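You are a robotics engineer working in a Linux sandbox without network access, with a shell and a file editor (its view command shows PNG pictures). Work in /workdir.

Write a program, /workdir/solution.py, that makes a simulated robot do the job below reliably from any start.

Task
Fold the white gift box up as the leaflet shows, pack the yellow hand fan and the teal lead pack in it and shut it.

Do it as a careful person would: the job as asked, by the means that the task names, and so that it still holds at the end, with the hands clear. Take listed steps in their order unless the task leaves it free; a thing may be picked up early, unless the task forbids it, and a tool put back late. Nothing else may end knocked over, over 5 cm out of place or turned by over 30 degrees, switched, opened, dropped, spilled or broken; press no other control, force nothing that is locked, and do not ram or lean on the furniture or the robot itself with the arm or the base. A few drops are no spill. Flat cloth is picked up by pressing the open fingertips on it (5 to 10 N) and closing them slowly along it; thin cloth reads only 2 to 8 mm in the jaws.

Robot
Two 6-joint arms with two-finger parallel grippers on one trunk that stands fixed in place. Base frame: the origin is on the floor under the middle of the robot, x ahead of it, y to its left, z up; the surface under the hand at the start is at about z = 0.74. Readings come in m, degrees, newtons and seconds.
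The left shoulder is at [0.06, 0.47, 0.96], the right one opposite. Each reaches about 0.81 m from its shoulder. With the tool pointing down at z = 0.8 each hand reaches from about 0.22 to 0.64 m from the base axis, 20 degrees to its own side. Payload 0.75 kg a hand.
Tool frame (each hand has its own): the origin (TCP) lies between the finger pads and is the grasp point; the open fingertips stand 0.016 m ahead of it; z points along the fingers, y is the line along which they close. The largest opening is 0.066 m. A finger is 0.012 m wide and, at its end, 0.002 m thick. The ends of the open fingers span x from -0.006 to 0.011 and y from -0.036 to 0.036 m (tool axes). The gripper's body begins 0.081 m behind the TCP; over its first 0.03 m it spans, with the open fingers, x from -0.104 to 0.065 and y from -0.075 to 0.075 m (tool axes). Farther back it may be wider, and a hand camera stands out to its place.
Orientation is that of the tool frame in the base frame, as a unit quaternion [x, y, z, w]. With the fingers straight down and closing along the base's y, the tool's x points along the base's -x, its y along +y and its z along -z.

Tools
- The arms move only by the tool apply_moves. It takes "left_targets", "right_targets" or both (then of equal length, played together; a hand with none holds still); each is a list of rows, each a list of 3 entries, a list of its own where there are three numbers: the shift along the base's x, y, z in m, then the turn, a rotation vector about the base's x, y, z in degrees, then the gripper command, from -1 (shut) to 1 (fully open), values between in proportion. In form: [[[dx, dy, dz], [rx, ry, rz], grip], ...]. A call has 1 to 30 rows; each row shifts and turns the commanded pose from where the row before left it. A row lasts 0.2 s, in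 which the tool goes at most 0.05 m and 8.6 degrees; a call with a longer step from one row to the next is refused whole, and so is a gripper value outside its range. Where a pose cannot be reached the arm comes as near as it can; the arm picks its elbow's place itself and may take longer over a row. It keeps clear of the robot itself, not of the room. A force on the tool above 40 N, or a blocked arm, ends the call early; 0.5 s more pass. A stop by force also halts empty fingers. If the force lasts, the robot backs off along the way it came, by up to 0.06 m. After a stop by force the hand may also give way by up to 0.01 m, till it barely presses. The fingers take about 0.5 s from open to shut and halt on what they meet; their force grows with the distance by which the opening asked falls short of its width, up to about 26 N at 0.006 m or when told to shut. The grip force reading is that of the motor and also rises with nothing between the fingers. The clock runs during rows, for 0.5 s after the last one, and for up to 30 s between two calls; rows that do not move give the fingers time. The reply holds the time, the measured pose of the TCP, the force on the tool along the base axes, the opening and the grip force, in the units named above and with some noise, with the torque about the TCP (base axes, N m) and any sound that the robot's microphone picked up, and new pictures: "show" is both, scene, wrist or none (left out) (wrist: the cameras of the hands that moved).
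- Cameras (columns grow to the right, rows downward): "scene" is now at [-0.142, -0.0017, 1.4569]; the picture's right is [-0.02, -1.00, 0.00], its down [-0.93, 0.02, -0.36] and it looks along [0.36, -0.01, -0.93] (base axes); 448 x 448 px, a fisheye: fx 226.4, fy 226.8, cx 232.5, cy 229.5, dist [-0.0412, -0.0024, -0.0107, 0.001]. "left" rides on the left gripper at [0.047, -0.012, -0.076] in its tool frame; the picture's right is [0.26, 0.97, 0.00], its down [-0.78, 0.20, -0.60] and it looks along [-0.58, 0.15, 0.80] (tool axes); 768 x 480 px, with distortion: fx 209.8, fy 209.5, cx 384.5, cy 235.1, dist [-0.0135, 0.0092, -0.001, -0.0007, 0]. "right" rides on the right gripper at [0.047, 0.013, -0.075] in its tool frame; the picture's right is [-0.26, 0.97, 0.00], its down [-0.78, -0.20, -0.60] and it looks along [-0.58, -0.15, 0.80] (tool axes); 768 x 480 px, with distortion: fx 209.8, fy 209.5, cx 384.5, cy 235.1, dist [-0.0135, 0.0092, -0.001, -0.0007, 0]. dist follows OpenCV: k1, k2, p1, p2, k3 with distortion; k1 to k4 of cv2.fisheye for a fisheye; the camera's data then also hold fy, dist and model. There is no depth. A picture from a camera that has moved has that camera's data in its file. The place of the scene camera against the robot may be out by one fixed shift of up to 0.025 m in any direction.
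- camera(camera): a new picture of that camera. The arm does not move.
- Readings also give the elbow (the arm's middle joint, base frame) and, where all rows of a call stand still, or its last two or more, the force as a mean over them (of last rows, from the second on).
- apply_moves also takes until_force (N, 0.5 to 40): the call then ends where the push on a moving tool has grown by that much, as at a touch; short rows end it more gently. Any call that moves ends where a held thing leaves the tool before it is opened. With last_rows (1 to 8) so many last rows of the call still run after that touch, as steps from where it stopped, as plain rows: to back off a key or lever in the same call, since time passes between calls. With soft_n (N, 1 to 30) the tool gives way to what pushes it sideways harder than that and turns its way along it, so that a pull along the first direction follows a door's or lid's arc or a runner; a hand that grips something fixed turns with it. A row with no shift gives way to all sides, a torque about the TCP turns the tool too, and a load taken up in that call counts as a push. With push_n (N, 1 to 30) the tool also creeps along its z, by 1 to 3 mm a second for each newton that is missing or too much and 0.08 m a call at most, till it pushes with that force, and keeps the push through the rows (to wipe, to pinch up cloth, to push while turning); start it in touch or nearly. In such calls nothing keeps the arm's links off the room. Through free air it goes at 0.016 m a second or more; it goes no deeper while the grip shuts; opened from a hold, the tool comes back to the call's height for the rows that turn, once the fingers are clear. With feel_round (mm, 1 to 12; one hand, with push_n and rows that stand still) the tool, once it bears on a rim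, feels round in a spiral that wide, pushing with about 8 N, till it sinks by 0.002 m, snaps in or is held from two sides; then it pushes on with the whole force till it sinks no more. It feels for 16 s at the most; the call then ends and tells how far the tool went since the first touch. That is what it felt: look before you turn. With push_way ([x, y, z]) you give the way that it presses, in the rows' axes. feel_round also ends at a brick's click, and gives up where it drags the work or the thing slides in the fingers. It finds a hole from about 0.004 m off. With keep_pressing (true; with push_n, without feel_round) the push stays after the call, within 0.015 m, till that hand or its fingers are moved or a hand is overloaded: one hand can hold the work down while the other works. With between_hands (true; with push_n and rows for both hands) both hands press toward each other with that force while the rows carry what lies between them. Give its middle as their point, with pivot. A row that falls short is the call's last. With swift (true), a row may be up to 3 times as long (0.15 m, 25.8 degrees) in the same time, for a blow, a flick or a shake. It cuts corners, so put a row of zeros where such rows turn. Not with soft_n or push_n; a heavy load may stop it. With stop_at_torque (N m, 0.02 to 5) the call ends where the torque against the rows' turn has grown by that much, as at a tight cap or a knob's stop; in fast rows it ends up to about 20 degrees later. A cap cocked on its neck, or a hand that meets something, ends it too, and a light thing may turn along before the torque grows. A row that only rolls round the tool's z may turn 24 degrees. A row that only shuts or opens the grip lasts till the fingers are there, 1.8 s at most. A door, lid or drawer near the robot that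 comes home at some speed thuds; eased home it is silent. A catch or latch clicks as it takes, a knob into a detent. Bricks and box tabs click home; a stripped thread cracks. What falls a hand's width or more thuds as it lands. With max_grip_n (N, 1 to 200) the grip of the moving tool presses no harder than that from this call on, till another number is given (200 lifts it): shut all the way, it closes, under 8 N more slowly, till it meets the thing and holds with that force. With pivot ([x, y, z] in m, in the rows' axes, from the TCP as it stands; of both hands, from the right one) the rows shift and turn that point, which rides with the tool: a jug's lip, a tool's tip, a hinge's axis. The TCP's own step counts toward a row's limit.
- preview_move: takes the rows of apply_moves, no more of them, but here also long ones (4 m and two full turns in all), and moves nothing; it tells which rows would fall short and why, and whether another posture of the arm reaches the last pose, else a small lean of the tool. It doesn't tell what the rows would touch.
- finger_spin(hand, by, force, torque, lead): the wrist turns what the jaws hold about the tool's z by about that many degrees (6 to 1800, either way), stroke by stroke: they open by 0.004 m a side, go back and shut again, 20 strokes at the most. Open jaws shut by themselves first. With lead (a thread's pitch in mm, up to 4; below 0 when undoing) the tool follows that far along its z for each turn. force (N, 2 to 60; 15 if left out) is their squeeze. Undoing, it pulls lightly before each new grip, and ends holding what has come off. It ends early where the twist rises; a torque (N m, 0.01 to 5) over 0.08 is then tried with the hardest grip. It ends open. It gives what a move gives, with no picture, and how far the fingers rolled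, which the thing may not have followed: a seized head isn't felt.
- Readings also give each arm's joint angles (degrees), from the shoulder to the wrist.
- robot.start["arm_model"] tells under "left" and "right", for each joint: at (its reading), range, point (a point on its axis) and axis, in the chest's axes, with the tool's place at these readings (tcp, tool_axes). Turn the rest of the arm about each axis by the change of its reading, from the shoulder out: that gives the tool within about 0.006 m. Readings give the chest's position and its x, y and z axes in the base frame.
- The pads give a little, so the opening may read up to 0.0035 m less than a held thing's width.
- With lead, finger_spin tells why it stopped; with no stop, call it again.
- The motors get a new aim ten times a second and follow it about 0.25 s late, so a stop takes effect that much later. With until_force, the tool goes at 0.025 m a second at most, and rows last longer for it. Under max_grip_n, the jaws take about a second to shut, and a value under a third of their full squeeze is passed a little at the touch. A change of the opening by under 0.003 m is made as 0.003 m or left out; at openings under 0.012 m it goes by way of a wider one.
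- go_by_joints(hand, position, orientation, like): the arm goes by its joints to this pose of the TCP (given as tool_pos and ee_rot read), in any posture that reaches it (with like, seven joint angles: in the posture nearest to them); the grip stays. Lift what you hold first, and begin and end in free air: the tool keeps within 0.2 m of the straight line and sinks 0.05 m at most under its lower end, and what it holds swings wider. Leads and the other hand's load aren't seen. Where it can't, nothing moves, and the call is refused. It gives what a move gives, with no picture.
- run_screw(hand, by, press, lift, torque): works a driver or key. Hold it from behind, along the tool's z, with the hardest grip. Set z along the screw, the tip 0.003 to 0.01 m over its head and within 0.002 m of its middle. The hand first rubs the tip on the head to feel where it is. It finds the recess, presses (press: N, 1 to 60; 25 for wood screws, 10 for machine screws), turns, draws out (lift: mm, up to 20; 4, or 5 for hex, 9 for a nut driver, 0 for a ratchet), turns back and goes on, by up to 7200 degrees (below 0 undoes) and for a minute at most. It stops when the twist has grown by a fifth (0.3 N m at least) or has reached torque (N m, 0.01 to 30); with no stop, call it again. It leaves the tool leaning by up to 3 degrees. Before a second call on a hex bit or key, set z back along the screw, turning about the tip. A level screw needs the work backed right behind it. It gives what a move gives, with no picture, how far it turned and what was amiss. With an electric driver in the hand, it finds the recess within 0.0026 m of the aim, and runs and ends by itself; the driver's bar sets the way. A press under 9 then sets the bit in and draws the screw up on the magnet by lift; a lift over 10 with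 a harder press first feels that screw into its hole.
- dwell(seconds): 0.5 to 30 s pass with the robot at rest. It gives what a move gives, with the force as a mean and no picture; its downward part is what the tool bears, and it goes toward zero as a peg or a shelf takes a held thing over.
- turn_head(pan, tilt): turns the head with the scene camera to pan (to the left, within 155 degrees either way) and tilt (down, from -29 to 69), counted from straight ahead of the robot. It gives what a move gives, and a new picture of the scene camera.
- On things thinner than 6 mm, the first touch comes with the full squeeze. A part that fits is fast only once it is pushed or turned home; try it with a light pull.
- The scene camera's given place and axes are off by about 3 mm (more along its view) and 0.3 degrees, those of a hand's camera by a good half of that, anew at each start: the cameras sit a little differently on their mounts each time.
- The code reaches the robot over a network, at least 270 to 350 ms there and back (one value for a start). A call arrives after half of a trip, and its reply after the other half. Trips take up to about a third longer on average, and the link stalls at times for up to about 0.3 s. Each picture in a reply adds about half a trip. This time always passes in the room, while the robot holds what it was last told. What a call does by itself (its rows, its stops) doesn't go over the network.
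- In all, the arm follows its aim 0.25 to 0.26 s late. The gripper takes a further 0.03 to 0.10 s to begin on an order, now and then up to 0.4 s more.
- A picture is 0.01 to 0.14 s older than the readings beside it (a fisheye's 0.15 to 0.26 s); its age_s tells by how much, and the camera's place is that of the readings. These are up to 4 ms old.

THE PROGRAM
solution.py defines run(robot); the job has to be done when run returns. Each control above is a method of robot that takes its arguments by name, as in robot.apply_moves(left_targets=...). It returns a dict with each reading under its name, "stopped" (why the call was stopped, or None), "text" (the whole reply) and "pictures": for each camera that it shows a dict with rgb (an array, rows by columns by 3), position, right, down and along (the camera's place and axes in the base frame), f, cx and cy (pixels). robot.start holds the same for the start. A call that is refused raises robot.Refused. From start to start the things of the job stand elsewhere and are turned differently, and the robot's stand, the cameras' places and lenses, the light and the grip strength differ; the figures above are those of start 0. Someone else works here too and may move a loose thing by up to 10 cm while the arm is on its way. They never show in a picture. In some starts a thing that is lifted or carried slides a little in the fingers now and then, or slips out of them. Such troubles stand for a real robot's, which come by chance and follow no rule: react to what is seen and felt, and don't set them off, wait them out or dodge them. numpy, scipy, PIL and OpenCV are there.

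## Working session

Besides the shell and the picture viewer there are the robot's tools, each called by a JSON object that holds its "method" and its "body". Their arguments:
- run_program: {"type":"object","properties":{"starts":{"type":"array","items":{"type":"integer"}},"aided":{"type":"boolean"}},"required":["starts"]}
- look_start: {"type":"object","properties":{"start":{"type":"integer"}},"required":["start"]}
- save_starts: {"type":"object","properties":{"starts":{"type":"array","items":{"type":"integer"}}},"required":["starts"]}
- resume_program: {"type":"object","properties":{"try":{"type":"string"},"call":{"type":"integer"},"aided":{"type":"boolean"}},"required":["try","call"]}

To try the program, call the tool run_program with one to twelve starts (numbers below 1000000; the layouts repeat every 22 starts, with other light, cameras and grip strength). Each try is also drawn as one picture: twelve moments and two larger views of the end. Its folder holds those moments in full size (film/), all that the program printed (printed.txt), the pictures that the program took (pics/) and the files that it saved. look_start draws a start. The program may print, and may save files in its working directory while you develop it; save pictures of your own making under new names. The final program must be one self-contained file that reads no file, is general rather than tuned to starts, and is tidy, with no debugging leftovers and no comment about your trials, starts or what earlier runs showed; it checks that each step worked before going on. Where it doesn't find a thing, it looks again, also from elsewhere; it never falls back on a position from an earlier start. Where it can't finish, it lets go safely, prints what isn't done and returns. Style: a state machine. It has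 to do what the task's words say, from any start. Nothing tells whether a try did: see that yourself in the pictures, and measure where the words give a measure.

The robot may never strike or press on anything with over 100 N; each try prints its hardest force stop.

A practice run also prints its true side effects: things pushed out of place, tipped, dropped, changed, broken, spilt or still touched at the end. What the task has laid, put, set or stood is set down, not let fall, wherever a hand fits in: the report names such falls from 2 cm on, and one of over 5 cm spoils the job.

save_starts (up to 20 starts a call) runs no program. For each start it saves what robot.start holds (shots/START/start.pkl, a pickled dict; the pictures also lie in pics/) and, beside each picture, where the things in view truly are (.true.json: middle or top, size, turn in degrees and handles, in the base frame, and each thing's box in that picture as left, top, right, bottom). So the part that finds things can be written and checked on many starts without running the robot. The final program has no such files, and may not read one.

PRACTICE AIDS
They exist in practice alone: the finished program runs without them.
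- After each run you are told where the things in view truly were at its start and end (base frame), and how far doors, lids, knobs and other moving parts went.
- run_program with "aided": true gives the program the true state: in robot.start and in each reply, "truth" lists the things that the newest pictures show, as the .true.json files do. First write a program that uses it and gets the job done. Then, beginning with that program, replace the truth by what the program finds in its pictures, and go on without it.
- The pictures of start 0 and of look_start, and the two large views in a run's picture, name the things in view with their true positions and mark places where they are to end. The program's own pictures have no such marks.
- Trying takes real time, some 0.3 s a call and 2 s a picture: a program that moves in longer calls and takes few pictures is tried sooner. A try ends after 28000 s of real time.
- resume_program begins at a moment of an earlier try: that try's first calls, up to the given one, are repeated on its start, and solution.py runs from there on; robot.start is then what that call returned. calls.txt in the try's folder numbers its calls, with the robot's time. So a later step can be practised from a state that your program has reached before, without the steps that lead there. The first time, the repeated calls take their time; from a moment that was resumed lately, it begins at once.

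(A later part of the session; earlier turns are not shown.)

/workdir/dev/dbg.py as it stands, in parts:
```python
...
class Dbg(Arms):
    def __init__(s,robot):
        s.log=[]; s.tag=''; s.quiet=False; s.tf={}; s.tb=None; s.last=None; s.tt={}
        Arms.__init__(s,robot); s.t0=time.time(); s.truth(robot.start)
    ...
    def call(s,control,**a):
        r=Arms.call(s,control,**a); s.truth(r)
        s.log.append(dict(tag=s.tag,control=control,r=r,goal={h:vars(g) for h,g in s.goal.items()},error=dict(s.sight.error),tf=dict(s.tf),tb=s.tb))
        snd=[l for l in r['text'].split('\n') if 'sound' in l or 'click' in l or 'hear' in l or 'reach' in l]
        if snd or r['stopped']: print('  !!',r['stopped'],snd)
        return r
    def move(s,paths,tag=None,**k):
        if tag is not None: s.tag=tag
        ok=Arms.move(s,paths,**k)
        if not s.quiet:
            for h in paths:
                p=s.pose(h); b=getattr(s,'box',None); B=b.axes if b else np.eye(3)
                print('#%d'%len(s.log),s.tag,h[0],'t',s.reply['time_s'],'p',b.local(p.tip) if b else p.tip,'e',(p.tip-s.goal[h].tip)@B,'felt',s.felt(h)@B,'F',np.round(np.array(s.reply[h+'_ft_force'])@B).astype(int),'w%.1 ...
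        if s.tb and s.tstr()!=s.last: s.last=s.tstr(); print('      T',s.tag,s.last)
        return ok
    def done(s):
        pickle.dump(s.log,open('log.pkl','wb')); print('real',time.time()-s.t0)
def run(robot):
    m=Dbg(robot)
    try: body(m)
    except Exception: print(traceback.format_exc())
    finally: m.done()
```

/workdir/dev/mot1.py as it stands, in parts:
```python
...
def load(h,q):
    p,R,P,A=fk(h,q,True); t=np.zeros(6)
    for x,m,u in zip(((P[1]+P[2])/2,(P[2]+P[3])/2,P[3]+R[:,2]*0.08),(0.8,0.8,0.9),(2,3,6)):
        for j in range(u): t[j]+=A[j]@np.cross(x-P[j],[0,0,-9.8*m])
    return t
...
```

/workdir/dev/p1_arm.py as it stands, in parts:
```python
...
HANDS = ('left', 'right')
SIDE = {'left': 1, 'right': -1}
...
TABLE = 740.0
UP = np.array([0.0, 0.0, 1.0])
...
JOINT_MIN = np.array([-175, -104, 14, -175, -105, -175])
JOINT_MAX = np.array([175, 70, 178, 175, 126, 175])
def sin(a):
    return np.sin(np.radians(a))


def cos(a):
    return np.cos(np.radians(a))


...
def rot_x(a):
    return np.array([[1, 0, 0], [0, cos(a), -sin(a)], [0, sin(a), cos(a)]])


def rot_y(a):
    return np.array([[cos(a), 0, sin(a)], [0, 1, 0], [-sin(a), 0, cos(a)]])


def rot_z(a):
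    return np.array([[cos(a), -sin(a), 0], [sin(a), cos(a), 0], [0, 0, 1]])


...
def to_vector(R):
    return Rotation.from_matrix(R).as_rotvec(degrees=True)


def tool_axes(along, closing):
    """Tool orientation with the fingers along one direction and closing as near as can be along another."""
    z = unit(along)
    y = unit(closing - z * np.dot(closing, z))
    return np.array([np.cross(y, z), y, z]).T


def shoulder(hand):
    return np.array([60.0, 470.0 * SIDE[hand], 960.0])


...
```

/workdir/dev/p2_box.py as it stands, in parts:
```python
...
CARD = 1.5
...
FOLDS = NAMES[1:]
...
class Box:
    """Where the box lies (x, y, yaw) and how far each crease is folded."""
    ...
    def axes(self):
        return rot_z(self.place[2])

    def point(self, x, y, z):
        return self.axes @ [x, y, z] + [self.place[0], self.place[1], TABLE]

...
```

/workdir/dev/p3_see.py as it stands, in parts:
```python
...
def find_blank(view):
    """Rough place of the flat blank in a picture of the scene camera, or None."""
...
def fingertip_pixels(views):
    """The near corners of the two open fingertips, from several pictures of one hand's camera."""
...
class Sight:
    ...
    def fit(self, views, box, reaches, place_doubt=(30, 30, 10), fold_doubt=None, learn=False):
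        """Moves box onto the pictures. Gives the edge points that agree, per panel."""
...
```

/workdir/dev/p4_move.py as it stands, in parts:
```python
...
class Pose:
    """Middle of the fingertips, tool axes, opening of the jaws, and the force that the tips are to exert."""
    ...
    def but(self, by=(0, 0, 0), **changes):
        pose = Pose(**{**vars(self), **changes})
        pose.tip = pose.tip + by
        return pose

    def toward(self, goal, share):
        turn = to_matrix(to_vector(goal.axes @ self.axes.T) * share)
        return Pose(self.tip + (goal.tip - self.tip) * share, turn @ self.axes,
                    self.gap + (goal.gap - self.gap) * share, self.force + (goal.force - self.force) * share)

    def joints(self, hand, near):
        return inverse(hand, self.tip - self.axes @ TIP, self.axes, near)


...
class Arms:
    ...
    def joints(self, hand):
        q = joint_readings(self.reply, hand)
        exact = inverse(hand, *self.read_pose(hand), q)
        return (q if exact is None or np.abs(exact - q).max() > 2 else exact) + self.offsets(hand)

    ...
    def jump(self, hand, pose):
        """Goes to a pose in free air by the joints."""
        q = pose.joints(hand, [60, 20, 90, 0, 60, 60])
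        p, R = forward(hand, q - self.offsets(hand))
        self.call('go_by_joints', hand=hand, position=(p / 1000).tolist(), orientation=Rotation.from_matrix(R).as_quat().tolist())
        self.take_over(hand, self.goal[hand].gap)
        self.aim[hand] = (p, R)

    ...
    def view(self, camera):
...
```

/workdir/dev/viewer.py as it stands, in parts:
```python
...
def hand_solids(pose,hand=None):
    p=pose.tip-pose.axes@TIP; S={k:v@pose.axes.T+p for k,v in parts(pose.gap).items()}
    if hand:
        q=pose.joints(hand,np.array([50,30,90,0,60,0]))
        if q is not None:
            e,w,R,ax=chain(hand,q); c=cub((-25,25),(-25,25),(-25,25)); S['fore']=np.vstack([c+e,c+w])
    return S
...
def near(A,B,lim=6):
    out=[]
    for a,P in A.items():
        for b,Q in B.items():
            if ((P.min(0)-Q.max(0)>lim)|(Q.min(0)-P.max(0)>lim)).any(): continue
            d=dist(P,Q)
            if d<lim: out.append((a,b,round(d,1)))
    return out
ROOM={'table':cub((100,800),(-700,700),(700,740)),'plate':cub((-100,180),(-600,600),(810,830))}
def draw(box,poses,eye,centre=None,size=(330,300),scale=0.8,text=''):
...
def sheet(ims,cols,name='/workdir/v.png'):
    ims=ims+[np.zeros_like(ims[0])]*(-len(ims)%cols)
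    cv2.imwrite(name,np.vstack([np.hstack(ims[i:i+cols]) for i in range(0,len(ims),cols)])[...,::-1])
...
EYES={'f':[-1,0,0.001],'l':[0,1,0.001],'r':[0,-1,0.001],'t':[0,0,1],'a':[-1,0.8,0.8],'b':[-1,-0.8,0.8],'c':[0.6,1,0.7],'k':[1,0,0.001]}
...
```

View /workdir/v.png

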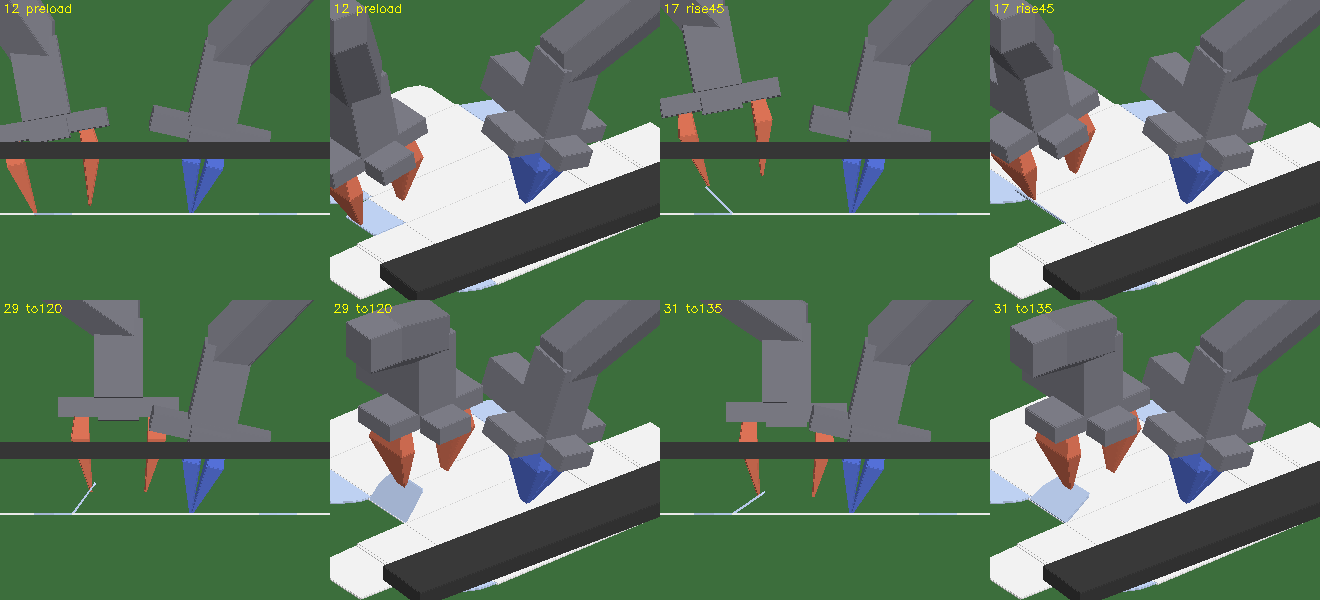

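```bash
cd /workdir; cat > dev/x0.py <<'E'
def down(hand,lean_in=0,lean_out=0,spin=0):
    s=SIDE[hand]
    return rot_x(-s*lean_in)@rot_y(-lean_out)@rot_z(-s*spin)@tool_axes(-UP,np.array([0,1.,0]))
def lean(inward=0,ahead=0): return rot_x(-inward)@rot_y(-ahead)@-UP
def at(box,hand,point,along,closing=(0,1,0),gap=0,finger=0,force=(0,0,0)):
    M=box.axes*[1,SIDE[hand],1]; R=tool_axes(M@along,M@np.array(closing,float)*SIDE[hand])
    return Pose(box.point(0,0,0)+M@point-R[:,1]*SIDE[hand]*finger*gap/2,R,gap,M@force)
def survey(m):
    for h in HANDS: m.jump(h,Pose([330,SIDE[h]*330,960],down(h,0,0,45),66))
    m.call('turn_head',pan=0,tilt=62)
    sv=m.view('scene'); box=find_blank(sv); V=[sv]; m.quiet=True
    y0=np.clip(box.place[1],-60,60)
    for x,y,z,a,b,c in((330,200,900,0,0,80),(420,130,880,35,20,40),(380,130,860,10,-10,0),(310,130,850,30,0,50)):
        m.move({h:Pose([x,y0+SIDE[h]*y,z],down(h,a,b,c),66) for h in HANDS},rest=1,show='wrist')
        V+=[m.view(h) for h in HANDS]
    for h in HANDS: vs=[v for v in V if v.name==h]; m.sight.fingertips[h]=(vs[0],fingertip_pixels(vs))
    n=m.sight.fit(V,box,(40,30,20,12,6,3,3),learn=True)
    for h in HANDS: m.goal[h]=m.pose(h).but(gap=66)
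    print('box',box.place,sum(n.values())); m.quiet=False; m.box=box; m.gauge=box.place-m.tb[:3]
    return box
def follow(m):
    d=np.array(m.tb[:3])+m.gauge-m.box.place
    if np.abs(d).max()>1.5: m.box.place+=d
def above(m,h,z=120): g=m.goal[h]; return g.but(tip=[*g.tip[:2],max(g.tip[2],TABLE+z)],force=(0,0,0))
def hold(m,h,x,y,N=10,tilt=None):
    b=m.box; p=b.point(x,y,CARD); d=(p-shoulder(h))*[1,1,0]; r=np.linalg.norm(d); d=d/r
    tilt=np.clip((r-470)/3.5,10,40) if tilt is None else tilt
    P=Pose(p,tool_axes(d*sin(tilt)-UP*cos(tilt),b.axes[:,1]),0); q=m.quiet; m.quiet=True
    m.move({h:[above(m,h),P.but([0,0,110]),P.but([0,0,8])]},tag='hold')
    m.settle(h)
    m.move({h:[P,P.but(force=[0,0,-N])]},step=4); m.quiet=q
def scoop(m,h,hinge,out,L,a0,a1,N=4,tilt=5,first=True,closing=None):
    b=m.box; o=np.array(out,float); H=np.array([*hinge,0.]); c=o if closing is None else np.array(closing,float)
    def A(a,r,f=0,dz=0): return at(b,h,H+o*r*cos(a)+UP*(r*sin(a)+dz),-o*sin(tilt)-UP*cos(tilt),c,66,np.sign(c@o),f*(-o*cos(a)-UP*sin(a)))
    P=A(0,L+4); q=m.quiet; m.quiet=True
    if first: m.move({h:[above(m,h),P.but([0,0,110]),P.but([0,0,10])]},tag='app'); m.settle(h)
    else: m.move({h:[A(0,L+8,0,12)]},step=15,tag='app')
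    m.move({h:[P,P.but(force=[0,0,-6])]},step=4,tag='land')
    H=H+UP*(m.pose(h).tip[2]-P.tip[2])
    P=A(0,L*cos(a0),N)
    m.move({h:[P.but(force=P.force-UP*4)]+[A(a,L,N,-L*sin(a0)*0.9) for a in np.linspace(a0,a1,int((a1-a0)/10)+2)]},step=4,tag='rise%d'%a1,rest=1,show='wrist' if first else 'none')
    m.move({h:[A(a1,L,0,-L*sin(a0)),A(a1,L+15)]},step=6,tag='release',rest=1); m.quiet=q
E
cat > dev/x2.py <<'E'
def front(m):
    b=m.box; h='left'; hold(m,'right',20,-90)
    scoop(m,h,(-53.5,100),(-1,0,0),75,0,25,closing=(1,0,0))
    scoop(m,h,(-53.5,100),(-1,0,0),75,2,50,tilt=8,first=False,closing=(1,0,0)); follow(m)
    def B(a,r=65): return at(b,h,[-53.5-r*cos(a)-2*sin(a),100,r*sin(a)],lean(0,max(12-max(a-80,0)*.5,-12)),(1,0,0),66,-1)
    last=m.tf['front']; m.quiet=True
    m.move({h:[B(last,90),B(max(last-8,3),82),B(max(last-8,3),73)]},step=10)
    for a in(90,130,160,177):
        C=lambda c:B(c,np.interp(c,[0,70,100],[73,68,62]))
        m.move({h:[C(c) for c in np.arange(last,a,10)]+[C(a)]},step=10,tag='to%d'%a,rest=2)
        m.quiet=False; m.move({h:m.goal[h]}); m.quiet=True
        last=a*0.5-20
        m.move({h:[C(c) for c in np.arange(a,last,-10)]+[C(last)]},step=12,tag='back',rest=2)
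    m.move({h:[above(m,h),above(m,h)]},show='both')
    D=lambda a:at(b,h,[-53.5-62*cos(a),100,62*sin(a)+3],lean(0,-10),(1,0,0),0)
    m.move({h:[D(120).but([0,0,60]),D(120)]},step=20)
    for a in(60,30,2):
        m.move({h:[D(c) for c in np.arange(120,a,-10)]+[D(a)]},step=12,tag='open%d'%a,rest=2)
        m.move({h:[D(c) for c in np.arange(a,121,10)]},step=12,tag='back',rest=2)
def back(m):
    b=m.box; h='left'; hold(m,'right',-10,-70)
    scoop(m,h,(88,116),(0,1,0),48,0,25)
    scoop(m,h,(88,116),(0,1,0),48,4,95,tilt=15,first=False); follow(m)
    def G(a,gap,e=58,out=0,psi=35):
        R=rot_y(-a); u=np.array([0,cos(e),sin(e)]); d=-(u*cos(psi)+np.array([sin(psi),0,0]))
        return at(b,h,np.array([53.5,116,.75])+R@(np.array([42,0,0])+u*20-d*out),R@d,R@np.array([0,sin(e),-cos(e)]),gap)
    m.move({h:[above(m,h,90),G(0,30,out=70),G(0,30,out=35),G(0,30)]},step=15,tag='in',show='wrist')
    m.move({h:[G(0,0)]},step=15,tag='pinch',rest=3)
    for a in(20,40,60,80,100): m.move({h:[G(a-10,0),G(a,0)]},turn=4,tag='wall%d'%a,rest=2,show='scene')
    m.move({h:[G(90,0)]},turn=4,rest=10,show='both')
    m.move({h:[G(90,40),G(80,40,out=20),G(70,40,out=70)]},step=15,tag='release',rest=10,show='both')
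def side(m):
    b=m.box; h='left'; hold(m,'right',0,-60)
    scoop(m,h,(0,198),(0,1,0),73.5,0,25)
    scoop(m,h,(0,198),(0,1,0),73.5,2,90,tilt=15,first=False); follow(m)
    def G(o,i,gap=0,r=50,tool=None,finger=0,off=0):
        t=(o+i)/2; p=np.array([0,118.2+75.1*cos(o)+4.7*cos(t)+r*cos(i)+off*sin(i),.75+75.1*sin(o)+4.7*sin(t)+r*sin(i)-off*cos(i)]); a=i if tool is None else tool
        return at(b,h,p,[0,-cos(a),-sin(a)],[0,sin(a),-cos(a)],gap,finger)
    m.move({h:[G(0,45,36,r=100),G(0,45,36)]},step=15,tag='in',show='wrist')
    m.move({h:G(0,45)},tag='pinch',rest=3)
    for o,i in((20,60),(50,80),(90,100),(100,135)): m.move({h:G(o,i)},step=10,turn=4,tag='lift%d'%o,rest=2)
    m.move({h:[G(100,135,0,finger=1),G(100,135,30,finger=1)]},tag='open',rest=2,show='both')
    for o,i,t in((100,160,120),(100,180,110),(100,210,110),(100,240,100)): m.move({h:G(o,i,30,tool=t,finger=1,off=2)},step=8,turn=4,tag='roll%d'%i,rest=2)
    m.move({h:[G(95,210,30,tool=100,finger=1,off=2),G(90,170,30,tool=100,finger=1,off=2),G(70,130,30,tool=90,finger=1,off=2),G(50,100,30,r=110,tool=90,finger=1,off=20)]},step=10,tag='release',rest=8,show='both')
def body(m):
    b=survey(m)
    {341:front,312:back,287:side}[m.tb[0]](m)
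E
cat > dev/dry.py <<'E'
"""dry.py x,y,yaw file.py func eyes : kinematic dry run, reports reach and clearance, draws the end pose of each move"""
import sys,os
exec(open(os.path.dirname(os.path.abspath(__file__))+'/viewer.py').read().split("if __name__")[0])
np.set_printoptions(precision=1,suppress=True,linewidth=200)
class Dry:
    def __init__(s,place):
        s.box=Box(place); s.gauge=np.zeros(3); s.tb=place; s.tf=dict.fromkeys(FOLDS,20.); s.quiet=False; s.ims=[]; s.tag=''; s.t=0; s.n=0; s.eyes=''; s.only=None
        s.goal={h:Pose([330,SIDE[h]*330,960],tool_axes(-UP,np.array([0,1.,0])),66) for h in HANDS}; s.q={h:s.goal[h].joints(h,np.array([50,30,90,0,60,50])) for h in HANDS}
        s.reply={'text':'','stopped':None}
    def pose(s,h): return s.goal[h]
    def settle(s,*a): pass
    def gap(s,h): return s.goal[h].gap
    def felt(s,h): return s.goal[h].force
    def call(s,*a,**k): pass
    def move(s,paths,step=30,turn=7,rest=0,tag=None,**k):
        s.tag=tag or s.tag; s.n+=1; W={}
        paths={h:p if isinstance(p,list) else [p] for h,p in paths.items()}
        for i in range(max(map(len,paths.values()))):
            legs={h:(s.goal[h],p[min(i,len(p)-1)]) for h,p in paths.items()}
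            n=1+int(max(max(np.linalg.norm(b.tip-a.tip)/step,np.linalg.norm(to_vector(b.axes@a.axes.T))/turn) for a,b in legs.values())); s.t+=n*.2
            for j in range(1,n+1):
                for h,(a,b) in legs.items():
                    s.goal[h]=a.toward(b,j/n); q=s.goal[h].joints(h,s.q[h])
                    if q is None: W[h+' UNREACH']=s.goal[h].tip; continue
                    if (q<JOINT_MIN).any() or (q>JOINT_MAX).any(): W[h+' LIMIT']=q
                    if abs(q[4])<12: W[h+' singular']=q
                    if q[2]<32: W[h+' stretched']=q
                    s.q[h]=q
                if j==n or j%3==0:
                    S={h:hand_solids(s.goal[h],h) for h in HANDS}
                    hits=[('L'+a,'R'+b,d) for a,b,d in near(S['left'],S['right'],15)]
                    for h in paths: hits+=[(h[0]+a,b,d) for a,b,d in near(S[h],ROOM,10) if not(a[0]=='f' and b=='table' and (S[h][a][4:,2].min()>744))]
                    for a,b,d in hits: W[a+'/'+b]=min(W.get(a+'/'+b,99),d)
        s.t+=0.9+rest*.2
        if W: print(s.n,s.tag,W)
        if s.only is None or s.n in s.only: s.ims+=[draw(s.box,s.goal,s.box.axes@EYES[e],text='%d %s'%(s.n,s.tag),size=(260,240),scale=.6) for e in s.eyes]
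        return True
if __name__=='__main__':
    m=Dry(list(map(float,sys.argv[1].split(','))))
    for f in sys.argv[2].split(','): exec(open(f'{D}/{f}').read())
    m.eyes=sys.argv[4] if len(sys.argv)>4 else ''
    if len(sys.argv)>5: m.only=list(map(int,sys.argv[5:]))
    eval(sys.argv[3]+'(m)'); print('time',m.t)
    if m.ims: sheet(m.ims,5 if len(m.eyes)==1 else 4)
E
python3 dev/dry.py 341,78,-24 x0.py,x2.py front; python3 dev/dry.py 312,18,4 x0.py,x2.py back;  python3 dev/dry.py 287,-13,-6 x0.py,x2.py side
```

```text
time 98.50000000000026
15 wall60 {'left singular': array([ 45.3,  20.9, 125.6,  65.2,   2.8, -39.5])}
16 wall80 {'left singular': array([ 49. ,  20.6, 129.3,  30.8,  -7.5,  -4.9])}
17 wall100 {'lbody/plate': 0.0}
19 release {'left singular': array([ 52.8,   5.2, 139.2,  72.2,  -8.7, -44.9])}
time 52.299999999999976
16 lift100 {'Lrail/Rbody': 0.0, 'left stretched': array([ 68.1,  64.3,  29.2, -21.4, 122.3,  56.4]), 'left UNREACH': array([294.1,  54.3, 854.2]), 'Lf-1/Rrail': 13.5, 'Lrail/Rrail': 4.1, 'Lrail/Rd405': 0.0, 'Lbody/Rbody': 0.0, 'Lbody/Rfore': 0.0}
17 open {'left UNREACH': array([293. ,  43.7, 843.6]), 'Lf-1/Rrail': 0.0, 'Lrail/Rrail': 0.0, 'Lrail/Rd405': 0.0, 'Lrail/Rbody': 0.0, 'Lbody/Rbody': 0.0, 'Lbody/Rfore': 0.0, 'Lrail/Rcam': 9.4}
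18 roll160 {'left UNREACH': array([292.2,  36.7, 836.7]), 'left stretched': array([ 68.3,  66.8,  25.4, -16.9, 117.4,  58.4]), 'Lf-1/Rrail': 0.0, 'Lrail/Rrail': 8.8, 'Lrail/Rd405': 0.0, 'Lrail/Rbody': 0.0, 'Lbody/Rbody': 0.0, 'Lbody/Rfore': 0.0, 'Lfore/Rfore': 0.0}
19 roll180 {'Lf-1/Rrail': 0.0, 'Lrail/Rd405': 0.0, 'Lrail/Rbody': 0.0, 'Lbody/Rfore': 11.9, 'Lfore/Rfore': 13.1}
20 roll210 {'Lf-1/Rrail': 0.0, 'Lrail/Rrail': 0.0, 'Lrail/Rcam': 7.6, 'Lrail/Rd405': 0.0, 'Lrail/Rbody': 0.0, 'Lcam/Rrail': 0.0, 'Lbody/Rbody': 11.8, 'Lbody/Rfore': 7.7, 'Lfore/Rbody': 9.6, 'Lfore/Rfore': 10.0, 'Lrail/Rf+1': 12.4, 'Ld405/Rrail': 12.4}
21 roll240 {'Lf-1/Rrail': 0.2, 'Lrail/Rrail': 0.0, 'Lrail/Rd405': 14.7, 'Lrail/Rbody': 6.8, 'Lcam/Rrail': 13.1, 'Lbody/Rrail': 12.7}
22 release {'Lf-1/Rrail': 0.0, 'Lrail/Rrail': 6.2, 'Lrail/Rbody': 8.1, 'Lcam/Rrail': 14.8}
time 61.799999999999976
```

```bash
cd /workdir; python3 - <<'E'
s=open('dev/x2.py').read()
s=s.replace("psi=35","psi=45").replace("(20,40,60,80,100)","(20,40,60,80,90)")
s=s.replace("hold(m,'right',0,-60)\n    scoop(m,h,(0,198)","hold(m,'right',0,-150)\n    scoop(m,h,(0,198)")
s=s.replace("(100,135))","(100,110))").replace("G(100,135,0,finger=1),G(100,135,30,finger=1)","G(100,110,0,finger=1),G(100,110,30,finger=1)")
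s=s.replace("((100,160,120),(100,180,110),(100,210,110),(100,240,100))","((100,135,85),(100,160,85),(100,180,90),(100,210,95),(100,240,100))")
open('dev/x2.py','w').write(s)
s=open('dev/dbg.py').read()
s=s.replace("tb=s.tb))","tb=s.tb,n=s.n0+len(s.log)+1,gauge=getattr(s,'gauge',0),state=pickle.dumps(s.state())))")
s=s.replace("s.log=[];","s.n0=0; s.log=[];").replace("'#%d'%len(s.log)","'#%d'%(s.n0+len(s.log))")
s=s.replace("    def done(s):","""    def state(s):
        d={k:getattr(s,k,None) for k in('aim','lean','trim','tf','tb','gauge')}
        d.update(goal={h:vars(g) for h,g in s.goal.items()},error=s.sight.error,box=vars(s.box) if hasattr(s,'box') else None); return d
    def restore(s,blob,n):
        import base64
        d=pickle.loads(base64.b64decode(blob)); s.n0=n
        for k in('aim','lean','trim','tf','tb','gauge'): setattr(s,k,d[k])
        s.goal={h:Pose(**g) for h,g in d['goal'].items()}; s.sight.error=d['error']; s.box=Box(**d['box'])
    def done(s):""")
s=s.replace("    try: body(m)","    if 'STATE' in globals(): m.restore(*STATE)\n    try: body(m)")
s=s.replace("print('      T',s.tag,s.last)","print('    T',s.n0+len(s.log),s.tag,s.last)")
open('dev/dbg.py','w').write(s)
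open('dev/state.py','w').write('''import sys,pickle,glob,base64
L=pickle.load(open(sorted(glob.glob(f'/workdir/runs/{sys.argv[1]}*'))[-1]+'/log.pkl','rb'))
l=[l for l in L if l['n']==int(sys.argv[2])][0]
open('/workdir/dev/st.py','w').write('STATE=(%r,%d)\\n'%(base64.b64encode(l['state']),l['n'])); print(l['tag'],l['r']['time_s'])
''')
E
python3 dev/dry.py 312,18,4 x0.py,x2.py back;  python3 dev/dry.py 287,-13,-6 x0.py,x2.py side; ./mk p1_arm.py p2_box.py p3_see.py p4_move.py dbg.py x0.py x2.py
```

```text
11 in {'ld405/table': 4.6}
12 pinch {'ld405/table': 4.6}
16 wall80 {'left singular': array([  51.8,   20.3,  128.2, -103.7,    8.1,  128.2])}
19 release {'left singular': array([ 49.9,   8.2, 131.1, -22.6,  10.5,  46.8])}
time 51.49999999999998
time 62.49999999999998
```

{"method": "run_program", "body": {"starts": [2,18,5], "aided": true}}

```text
start 2: the program ran to its end; ended at 72 s after 26 calls; force stops 0; side effects: gift box is still touched; picture: runs/014_start2/film.png
truly, at the start (base frame, m): white gift box middle [0.312, 0.018, 0.741], turned -86.0 degrees; yellow hand fan middle [0.448, 0.446, 0.774], turned -15.0 degrees; white gift box inside top [0.316, 0.018, 0.742], turned -86.0 degrees; teal lead pack middle [0.44, -0.285, 0.751], turned -155.0 degrees; white gift box left back ear middle [0.393, 0.163, 0.741], turned to 0.0 degrees (shut 90.0, open 0.0); white gift box left lid wing middle [0.484, 0.167, 0.741], turned to 0.0 degrees (shut 90.0, open 0.0); white gift box left inner wall middle [0.298, 0.253, 0.741], turned to 0.0 degrees (shut 90.0, open 0.0); white gift box right outer wall middle [0.322, -0.138, 0.741], turned to -0.0 degrees (shut 90.0, open 0.0); white gift box right back ear middle [0.41,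 -0.116, 0.741], turned to 0.0 degrees (shut 90.0, open 0.0); white gift box left wall top middle [0.3, 0.214, 0.741], turned to 0.0 degrees (shut 90.0, open 0.0); white gift box back wall middle [0.403, 0.024, 0.741], turned to -0.0 degrees (shut 90.0, open 0.0); white gift box right wall top middle [0.324, -0.177, 0.741], turned to 0.0 degrees (shut 90.0, open 0.0); white gift box left outer wall middle [0.303, 0.174, 0.741], turned to -0.0 degrees (shut 90.0, open 0.0); white gift box right front ear middle [0.232, -0.127, 0.741], turned to -0.0 degrees (shut 90.0, open 0.0); white gift box front wall middle [0.222, 0.013, 0.741], turned to -0.0 degrees (shut 90.0, open 0.0); white gift box right inner wall middle [0.327, -0.216, 0.741], turned to 0.0 degrees (shut 90.0, open 0.0)
truly, at the end (base frame, m): white gift box middle [0.312, 0.017, 0.741], turned -87.0 degrees; yellow hand fan middle [0.448, 0.446, 0.774], turned -15.0 degrees; white gift box inside top [0.316, 0.018, 0.742], turned -87.0 degrees; teal lead pack middle [0.44, -0.285, 0.751], turned -155.0 degrees; white gift box left back ear middle [0.377, 0.155, 0.775], turned to 42.4 degrees (shut 90.0, open 0.0); white gift box right outer wall middle [0.321, -0.138, 0.741], turned to 0.1 degrees (shut 90.0, open 0.0); white gift box left outer wall middle [0.303, 0.173, 0.741], turned to 0.0 degrees (shut 90.0, open 0.0); white gift box left wall top middle [0.3, 0.213, 0.741], turned to -0.0 degrees (shut 90.0, open 0.0); white gift box right front ear middle [0.231, -0.127, 0.741], turned to 0.1 degrees (shut 90.0, open 0.0); white gift box right back ear middle [0.403, -0.117, 0.762], turned to 0.0 degrees (shut 90.0, open 0.0); white gift box front wall middle [0.221, 0.012, 0.741], turned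 to 0.1 degrees (shut 90.0, open 0.0); white gift box back wall middle [0.396, 0.022, 0.763], turned to 36.3 degrees (shut 90.0, open 0.0); white gift box right wall top middle [0.324, -0.178, 0.741], turned to -0.0 degrees (shut 90.0, open 0.0); white gift box left inner wall middle [0.298, 0.252, 0.741], turned to -0.0 degrees (shut 90.0, open 0.0); white gift box left lid wing middle [0.463, 0.165, 0.811], turned to -0.0 degrees (shut 90.0, open 0.0); white gift box left front ear middle [0.214, 0.151, 0.741], turned to 0.0 degrees (shut 90.0, open 0.0)
truly, parts that move: white gift box left back ear turns from 90 (shut) to 0 (open) degrees: 0 at the start, 0 to 81.8 on the way, 42.4 at the end; white gift box left lid wing turns from 90 (shut) to 0 (open) degrees: 0 at the start, 0 to 0 on the way, -0 at the end; white gift box left inner wall turns from 90 (shut) to 0 (open) degrees: 0 at the start, 0 to 0 on the way, -0 at the end; white gift box right outer wall turns from 90 (shut) to 0 (open) degrees: -0 at the start, -0 to 0.1 on the way, 0.1 at the end; white gift box right back ear turns from 90 (shut) to 0 (open) degrees: 0 at the start, 0 to 0 on the way, 0 at the end; white gift box left wall top turns from 90 (shut) to 0 (open) degrees: 0 at the start, 0 to 0 on the way, -0 at the end; white gift box back wall turns from 90 (shut) to 0 (open) degrees: -0 at the start, -0 to 81.5 on the way, 36.3 at the end; white gift box right wall top turns from 90 (shut) to 0 (open) degrees: 0 at the start, 0 to 0 on the way, -0 at the end
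    T 4  (312, 18, 4.0, 0) 
box [316.7  15.7   3.2] 1761
    T 12 rise25 (312, 18, 3.0, 0) lbe=21
    T 13 release (312, 18, 3.0, 0) lbe=5
    T 16 rise95 (312, 17, 3.0, 0) lbe=82
    T 17 release (312, 17, 3.0, 0) lbe=42
#18 in l t 50.5 p [ 96.4 128.3  18.5] e [0.9 1.7 0.8] felt [ 0.2 -0.6 -0.5] F [13 -6 -7] w30.2
#19 pinch l t 52.6 p [ 95.9 128.   18.7] e [0.4 1.5 1. ] felt [ 0.2 -0.4 -0.3] F [13 -6 -1] w0.8
    T 19 pinch (312, 17, 3.0, 0) lbe=58
#20 wall20 l t 55.0 p [ 87.3 127.7  32.6] e [0.1 1.1 1.5] felt [-0.2 -0.1 -0.1] F [10 -6 -4] w0.8
    T 20 wall20 (312, 17, 3.0, 0) back=20 lbe=58
#21 wall40 l t 57.7 p [ 75.  127.2  42.9] e [0.3 0.6 2.1] felt [ 0.  -0.2 -0.5] F [ 5 -5 -3] w0.8
    T 21 wall40 (312, 17, 3.0, 0) back=39 lbe=58
#22 wall60 l t 60.3 p [ 59.9 126.2  48.5] e [ 0.1 -0.4  2.9] felt [-0.1  0.2  0.6] F [ 6 -6 -1] w1.0
    T 22 wall60 (312, 17, 3.0, 0) back=58 lbe=58
#23 wall80 l t 63.4 p [ 44.1 124.9  48.8] e [-0.  -1.7  3.8] felt [  6.5  -7.2 -10.7] F [-2  3 10] w1.0
    T 23 wall80 (312, 17, 3.0, 0) back=75 lbe=59
#24 wall90 l t 65.6 p [ 38.8 124.5  47.8] e [ 2.3 -2.1  5. ] felt [ 2.6 -3.  -5.4] F [ 2 -1  8] w1.3
    T 24 wall90 (312, 17, 3.0, 0) back=81 lbe=59
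#25 wall90 l t 68.8 p [ 38.8 124.9  47.8] e [ 2.2 -1.7  5. ] felt [ 3.4 -3.8 -6.9] F [ 2 -1  8] w1.3
    T 25 wall90 (312, 17, 3.0, 0) back=82 lbe=58
  !! None ["left hand out of reach, approached as far as the arm can: row 5 (row 5: the arm can't take that pose from this posture; short by 0.008 m and 2.0 degrees)"]
#26 release l t 71.9 p [ 31.9 142.1  74.7] e [0. 0. 0.] felt [ 2.3 -2.6 -7.7] F [-1 -1 -2] w40.3
    T 26 release (312, 17, 3.0, 0) back=36 lbe=42
real 72.20884442329407

start 18: the program ran to its end; ended at 83 s after 31 calls; force stops 0; side effects: gift box right side is still touched; picture: runs/014_start18/film.png
truly, at the start (base frame, m): white gift box middle [0.287, -0.013, 0.741], turned -96.0 degrees; yellow hand fan middle [0.45, 0.432, 0.774], turned -149.0 degrees; white gift box inside top [0.291, -0.013, 0.742], turned -96.0 degrees; teal lead pack middle [0.424, -0.341, 0.751], turned 107.0 degrees; white gift box left back ear middle [0.392, 0.116, 0.741], turned to 0.0 degrees (shut 90.0, open 0.0); white gift box left wall top middle [0.31, 0.182, 0.741], turned to 0.0 degrees (shut 90.0, open 0.0); white gift box left inner wall middle [0.314, 0.221, 0.741], turned to 0.0 degrees (shut 90.0, open 0.0); white gift box left outer wall middle [0.305, 0.142, 0.741], turned to -0.0 degrees (shut 90.0, open 0.0); white gift box left lid wing middle [0.483, 0.104, 0.741], turned to 0.0 degrees (shut 90.0, open 0.0); white gift box left front ear middle [0.215, 0.136, 0.741], turned to -0.0 degrees (shut 90.0, open 0.0); white gift box right back ear middle [0.36, -0.162, 0.741], turned to 0.0 degrees (shut 90.0, open 0.0); white gift box right outer wall middle [0.27, -0.168, 0.741], turned to -0.0 degrees (shut 90.0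, open 0.0); white gift box back wall middle [0.378, -0.023, 0.741], turned to -0.0 degrees (shut 90.0, open 0.0); white gift box right wall top middle [0.265, -0.207, 0.741], turned to 0.0 degrees (shut 90.0, open 0.0); white gift box right inner wall middle [0.261, -0.246, 0.741], turned to 0.0 degrees (shut 90.0, open 0.0); white gift box right lid wing middle [0.452, -0.171, 0.741], turned to 0.0 degrees (shut 90.0, open 0.0)
truly, at the end (base frame, m): white gift box middle [0.288, -0.013, 0.741], turned -96.0 degrees; yellow hand fan middle [0.45, 0.432, 0.774], turned -149.0 degrees; white gift box inside top [0.292, -0.013, 0.742], turned -96.0 degrees; teal lead pack middle [0.424, -0.341, 0.751], turned 107.0 degrees; white gift box right outer wall middle [0.27, -0.168, 0.741], turned to -0.0 degrees (shut 90.0, open 0.0); white gift box right wall top middle [0.266, -0.207, 0.741], turned to 0.7 degrees (shut 90.0, open 0.0); white gift box right inner wall middle [0.261, -0.246, 0.741], turned to -0.0 degrees (shut 90.0, open 0.0); white gift box left inner wall middle [0.303, 0.118, 0.85], turned to -51.0 degrees (shut 90.0, open 0.0); white gift box right back ear middle [0.361, -0.161, 0.742], turned to 1.3 degrees (shut 90.0, open 0.0); white gift box right front ear middle [0.183, -0.141, 0.742], turned to 1.2 degrees (shut 90.0, open 0.0); white gift box left wall top middle [0.304, 0.127, 0.813], turned to 82.0 degrees (shut 90.0, open 0.0); white gift box left outer wall middle [0.302, 0.117, 0.777], turned to 70.6 degrees (shut 90.0, open 0.0); white gift box back wall middle [0.378, -0.023, 0.741], turned to 0.0 degrees (shut 90.0, open 0.0); white gift box right lid wing middle [0.452, -0.17, 0.742], turned to 1.2 degrees (shut 90.0, open 0.0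); white gift box front wall middle [0.198, -0.002, 0.741], turned to 0.0 degrees (shut 90.0, open 0.0); white gift box left back ear middle [0.392, 0.116, 0.741], turned to 0.0 degrees (shut 90.0, open 0.0)
truly, parts that move: white gift box left back ear turns from 90 (shut) to 0 (open) degrees: 0 at the start, 0 to 0 on the way, 0 at the end; white gift box left wall top turns from 90 (shut) to 0 (open) degrees: 0 at the start, -57.8 to 155.9 on the way, 82 at the end; white gift box left inner wall turns from 90 (shut) to 0 (open) degrees: 0 at the start, -127.1 to 18.8 on the way, -51 at the end; white gift box left outer wall turns from 90 (shut) to 0 (open) degrees: -0 at the start, -0.1 to 129 on the way, 70.6 at the end; white gift box left lid wing turns from 90 (shut) to 0 (open) degrees: 0 at the start, 0 to 0 on the way, 0 at the end; white gift box left front ear turns from 90 (shut) to 0 (open) degrees: -0 at the start, -0 to -0 on the way, 0 at the end; white gift box right back ear turns from 90 (shut) to 0 (open) degrees: 0 at the start, 0 to 2.4 on the way, 1.3 at the end; white gift box right outer wall turns from 90 (shut) to 0 (open) degrees: -0 at the start, -0 to 2.4 on the way, -0 at the end
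T 17 rise90 (287, -13, -6.0, 0) li=-4 lo=68 lt=-36 rbe=1 rt=1 rw=1
    T 18 release (287, -13, -6.0, 1) li=3 lo=59 lt=-15 rbe=1 rt=1 rw=1
#19 in l t 52.3 p [  0.3 232.7  38. ] e [ 0.3 -0.3  0.1] felt [-0.4  0.2 -0.3] F [-4  2  3] w36.2
    T 19 in (287, -13, -6.0, 0) li=1 lo=32 lt=-21 rbe=1 rfe=1 rt=1 rw=1
#20 pinch l t 54.3 p [  0.8 229.3  38.5] e [ 0.8 -3.7  0.6] felt [-0.8  2.1  1.5] F [-3 -4  2] w1.1
    T 20 pinch (287, -13, -6.0, 0) li=19 lo=6 lt=18 rbe=1 rfe=1 rt=1 rw=1
#21 lift20 l t 56.3 p [  0.1 214.6  72.8] e [ 0.1 -2.8  0. ] felt [ 0.5 -0.3 -3.6] F [ 1 -1 -5] w0.8
    T 21 lift20 (287, -13, -6.0, 2) li=18 lo=17 lt=22 rbe=2 rfe=2 ro=2 rt=1 rw=2
#22 lift50 l t 58.7 p [ -1.1 176.  111.2] e [-1.1 -1.2 -0.6] felt [ 0.7 -0.8 -7. ] F [-7  5 -1] w0.8
    T 22 lift50 (287, -13, -6.0, 2) li=13 lo=47 lt=17 rbe=2 rfe=2 ro=2 rt=1 rw=2
#23 lift90 l t 61.5 p [ -2.4 108.7 128.3] e [-2.4 -0.4 -1.5] felt [ 0.4 -0.3  1.8] F [-5  8 -1] w0.8
    T 23 lift90 (288, -13, -6.0, 2) li=6 lo=89 lt=2 rbe=2 rfe=2 ro=2 rt=1 rw=2
#24 lift100 l t 63.3 p [ -3.   86.1 124.8] e [-3.  -0.8 -1.4] felt [ 0.9 -0.9  0.5] F [-7  9 -1] w0.8
    T 24 lift100 (288, -13, -6.0, 2) li=6 lo=100 lt=1 rbe=2 rfe=2 ro=2 rt=1 rw=2
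#25 open l t 64.9 p [ -1.1  73.2 120.5] e [-1.1  0.4 -0.6] felt [ 0.2 -0.6  2.5] F [-6 10  0] w30.0
    T 25 open (288, -13, -6.0, 0) li=10 lo=96 lt=10 rbe=1 rfe=2 rt=1 rw=1
#26 roll135 l t 67.8 p [ -1.2  51.9 119. ] e [-1.2 -2.2  2. ] felt [ 1.2 -1.4 -6.2] F [ 6 -9 -1] w30.0
    T 26 roll135 (288, -13, -6.0, 0) li=11 lo=104 lt=13 rbe=1 rfe=2 rt=1 rw=1
#27 roll160 l t 69.6 p [-0.4 39.7 98.3] e [-0.4 -1.2 -0.3] felt [ 0.4 -0.5 -4.7] F [-5  7  1] w30.0
    T 27 roll160 (288, -13, -6.0, 0) li=12 lo=114 lt=15 rbe=1 rfe=2 rt=1 rw=1
#28 roll180 l t 71.5 p [-0.  30.8 86.6] e [-0.  -5.7  6.9] felt [  0.7  -0.4 -10.7] F [-3  4  6] w30.2
    T 28 roll180 (288, -13, -6.0, 0) li=10 lo=121 lt=14 rbe=1 rfe=2 rt=1 rw=1
#29 roll210 l t 73.5 p [ 0.  22.  76.9] e [  0.  -19.6  24.8] felt [  0.6   1.6 -19.2] F [  1 -11  16] w31.3
    T 29 roll210 (288, -13, -6.0, 0) li=6 lo=129 lt=15 rbe=1 rfe=2 rt=1 rw=1
#30 roll240 l t 75.5 p [ 0.4 30.7 70. ] e [  0.4 -28.4  39.4] felt [ -0.    3.7 -13.1] F [  3 -20  29] w31.3
    T 30 roll240 (288, -13, -6.0, 0) li=-127 lo=125 lt=156 rbe=1 rfe=2 rt=1 rw=1
#31 release l t 82.3 p [ -3.2 152.2 175.9] e [-3.2 -1.1  1.3] felt [0.4 0.1 2.4] F [ 4 -5 -1] w29.7
    T 31 release (288, -13, -6.0, 0) li=-51 lo=71 lt=82 rbe=1 rfe=2 rt=1 rw=1
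real 77.92013549804688

start 5: the program ran to its end; ended at 120 s after 38 calls; force stops 0; side effects: gift box is still touched; picture: runs/014_start5/film.png
truly, at the start (base frame, m): white gift box middle [0.341, 0.078, 0.741], turned -114.0 degrees; yellow hand fan middle [0.553, 0.484, 0.774], turned 107.0 degrees; white gift box inside top [0.344, 0.076, 0.742], turned -114.0 degrees; teal lead pack middle [0.51, -0.275, 0.751], turned -106.0 degrees; white gift box right back ear middle [0.366, -0.086, 0.741], turned to 0.0 degrees (shut 90.0, open 0.0); white gift box right outer wall middle [0.278, -0.065, 0.741], turned to -0.0 degrees (shut 90.0, open 0.0); white gift box right wall top middle [0.262, -0.101, 0.741], turned to 0.0 degrees (shut 90.0, open 0.0); white gift box right inner wall middle [0.246, -0.137, 0.741], turned to 0.0 degrees (shut 90.0, open 0.0); white gift box right lid wing middle [0.45, -0.122, 0.741], turned to 0.0 degrees (shut 90.0, open 0.0); white gift box back wall middle [0.424, 0.041, 0.741], turned to -0.0 degrees (shut 90.0, open 0.0); white gift box right front ear middle [0.203, -0.014, 0.741], turned to -0.0 degrees (shut 90.0, open 0.0); white gift box lid middle [0.506, 0.005, 0.741], turned to -0.0 degrees (shut 90.0, open 0.0); white gift box front wall middle [0.258, 0.114, 0.741], turned to -0.0 degrees (shut 90.0, open 0.0); white gift box tuck flap middle [0.586, -0.03, 0.741], turned to -0.0 degrees (shut 90.0, open 0.0); white gift box left back ear middle [0.479, 0.17, 0.741], turned to 0.0 degrees (shut 90.0, open 0.0); white gift box left lid wing middle [0.562, 0.131, 0.741], turned to 0.0 degrees (shut 90.0, open 0.0)
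truly, at the end (base frame, m): white gift box middle [0.342, 0.077, 0.741], turned -115.0 degrees; yellow hand fan middle [0.553, 0.484, 0.774], turned 107.0 degrees; white gift box inside top [0.345, 0.075, 0.742], turned -115.0 degrees; teal lead pack middle [0.51, -0.275, 0.751], turned -106.0 degrees; white gift box right outer wall middle [0.277, -0.065, 0.741], turned to 0.0 degrees (shut 90.0, open 0.0); white gift box right back ear middle [0.365, -0.088, 0.741], turned to 0.1 degrees (shut 90.0, open 0.0); white gift box left outer wall middle [0.407, 0.218, 0.741], turned to 0.0 degrees (shut 90.0, open 0.0); white gift box left front ear middle [0.319, 0.241, 0.741], turned to 0.0 degrees (shut 90.0, open 0.0); white gift box right wall top middle [0.26, -0.101, 0.741], turned to -0.0 degrees (shut 90.0, open 0.0); white gift box back wall middle [0.425, 0.039, 0.741], turned to 0.0 degrees (shut 90.0, open 0.0); white gift box right front ear middle [0.202, -0.013, 0.741], turned to 0.0 degrees (shut 90.0, open 0.0); white gift box left wall top middle [0.423, 0.254, 0.741], turned to -0.0 degrees (shut 90.0, open 0.0); white gift box front wall middle [0.259, 0.114, 0.741], turned to 0.0 degrees (shut 90.0, open 0.0); white gift box right inner wall middle [0.244, -0.137, 0.741], turned to -0.0 degrees (shut 90.0, open 0.0); white gift box left back ear middle [0.481, 0.166, 0.741], turned to 0.1 degrees (shut 90.0, open 0.0); white gift box left inner wall middle [0.44, 0.29, 0.741], turned to -0.0 degrees (shut 90.0, open 0.0)
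truly, parts that move: white gift box right back ear turns from 90 (shut) to 0 (open) degrees: 0 at the start, 0 to 0.1 on the way, 0.1 at the end; white gift box right outer wall turns from 90 (shut) to 0 (open) degrees: -0 at the start, -0 to -0 on the way, 0 at the end; white gift box right wall top turns from 90 (shut) to 0 (open) degrees: 0 at the start, 0 to 0 on the way, -0 at the end; white gift box right inner wall turns from 90 (shut) to 0 (open) degrees: 0 at the start, 0 to 0 on the way, -0 at the end; white gift box right lid wing turns from 90 (shut) to 0 (open) degrees: 0 at the start, 0 to 0 on the way, 0 at the end; white gift box back wall turns from 90 (shut) to 0 (open) degrees: -0 at the start, -0 to -0 on the way, 0 at the end; white gift box right front ear turns from 90 (shut) to 0 (open) degrees: -0 at the start, -0 to -0 on the way, 0 at the end; white gift box lid turns from 90 (shut) to 0 (open) degrees: -0 at the start, -0 to -0 on the way, -0 at the end
    T 4  (341, 78, -24.0, 0) 
box [349.4  79.  -23.9] 1768
    T 12 rise25 (342, 77, -25.0, 0) 
#20 to90 l t 58.2 p [-23.4  99.7  65.3] e [-0.7 -0.3 -2.7] felt [-1.1  0.4  1.2] F [-7  2  1] w66.0
#23 to130 l t 68.4 p [ 15.3 101.6  37.9] e [-1.8  1.6 -2.8] felt [ 1.2 -0.3  6.8] F [-10   3   1] w66.0
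#26 to160 l t 79.8 p [ 35.  101.7  11.6] e [-1.4  1.7 -2.7] felt [ 1.1 -0.4  5.4] F [-9  2  2] w66.0
#29 to177 l t 91.3 p [ 39.5 100.8   6.6] e [-1.1  0.8 10.2] felt [ 3.3 -1.   2.6] F [-25   7  23] w62.7
real 102.64594554901123
```

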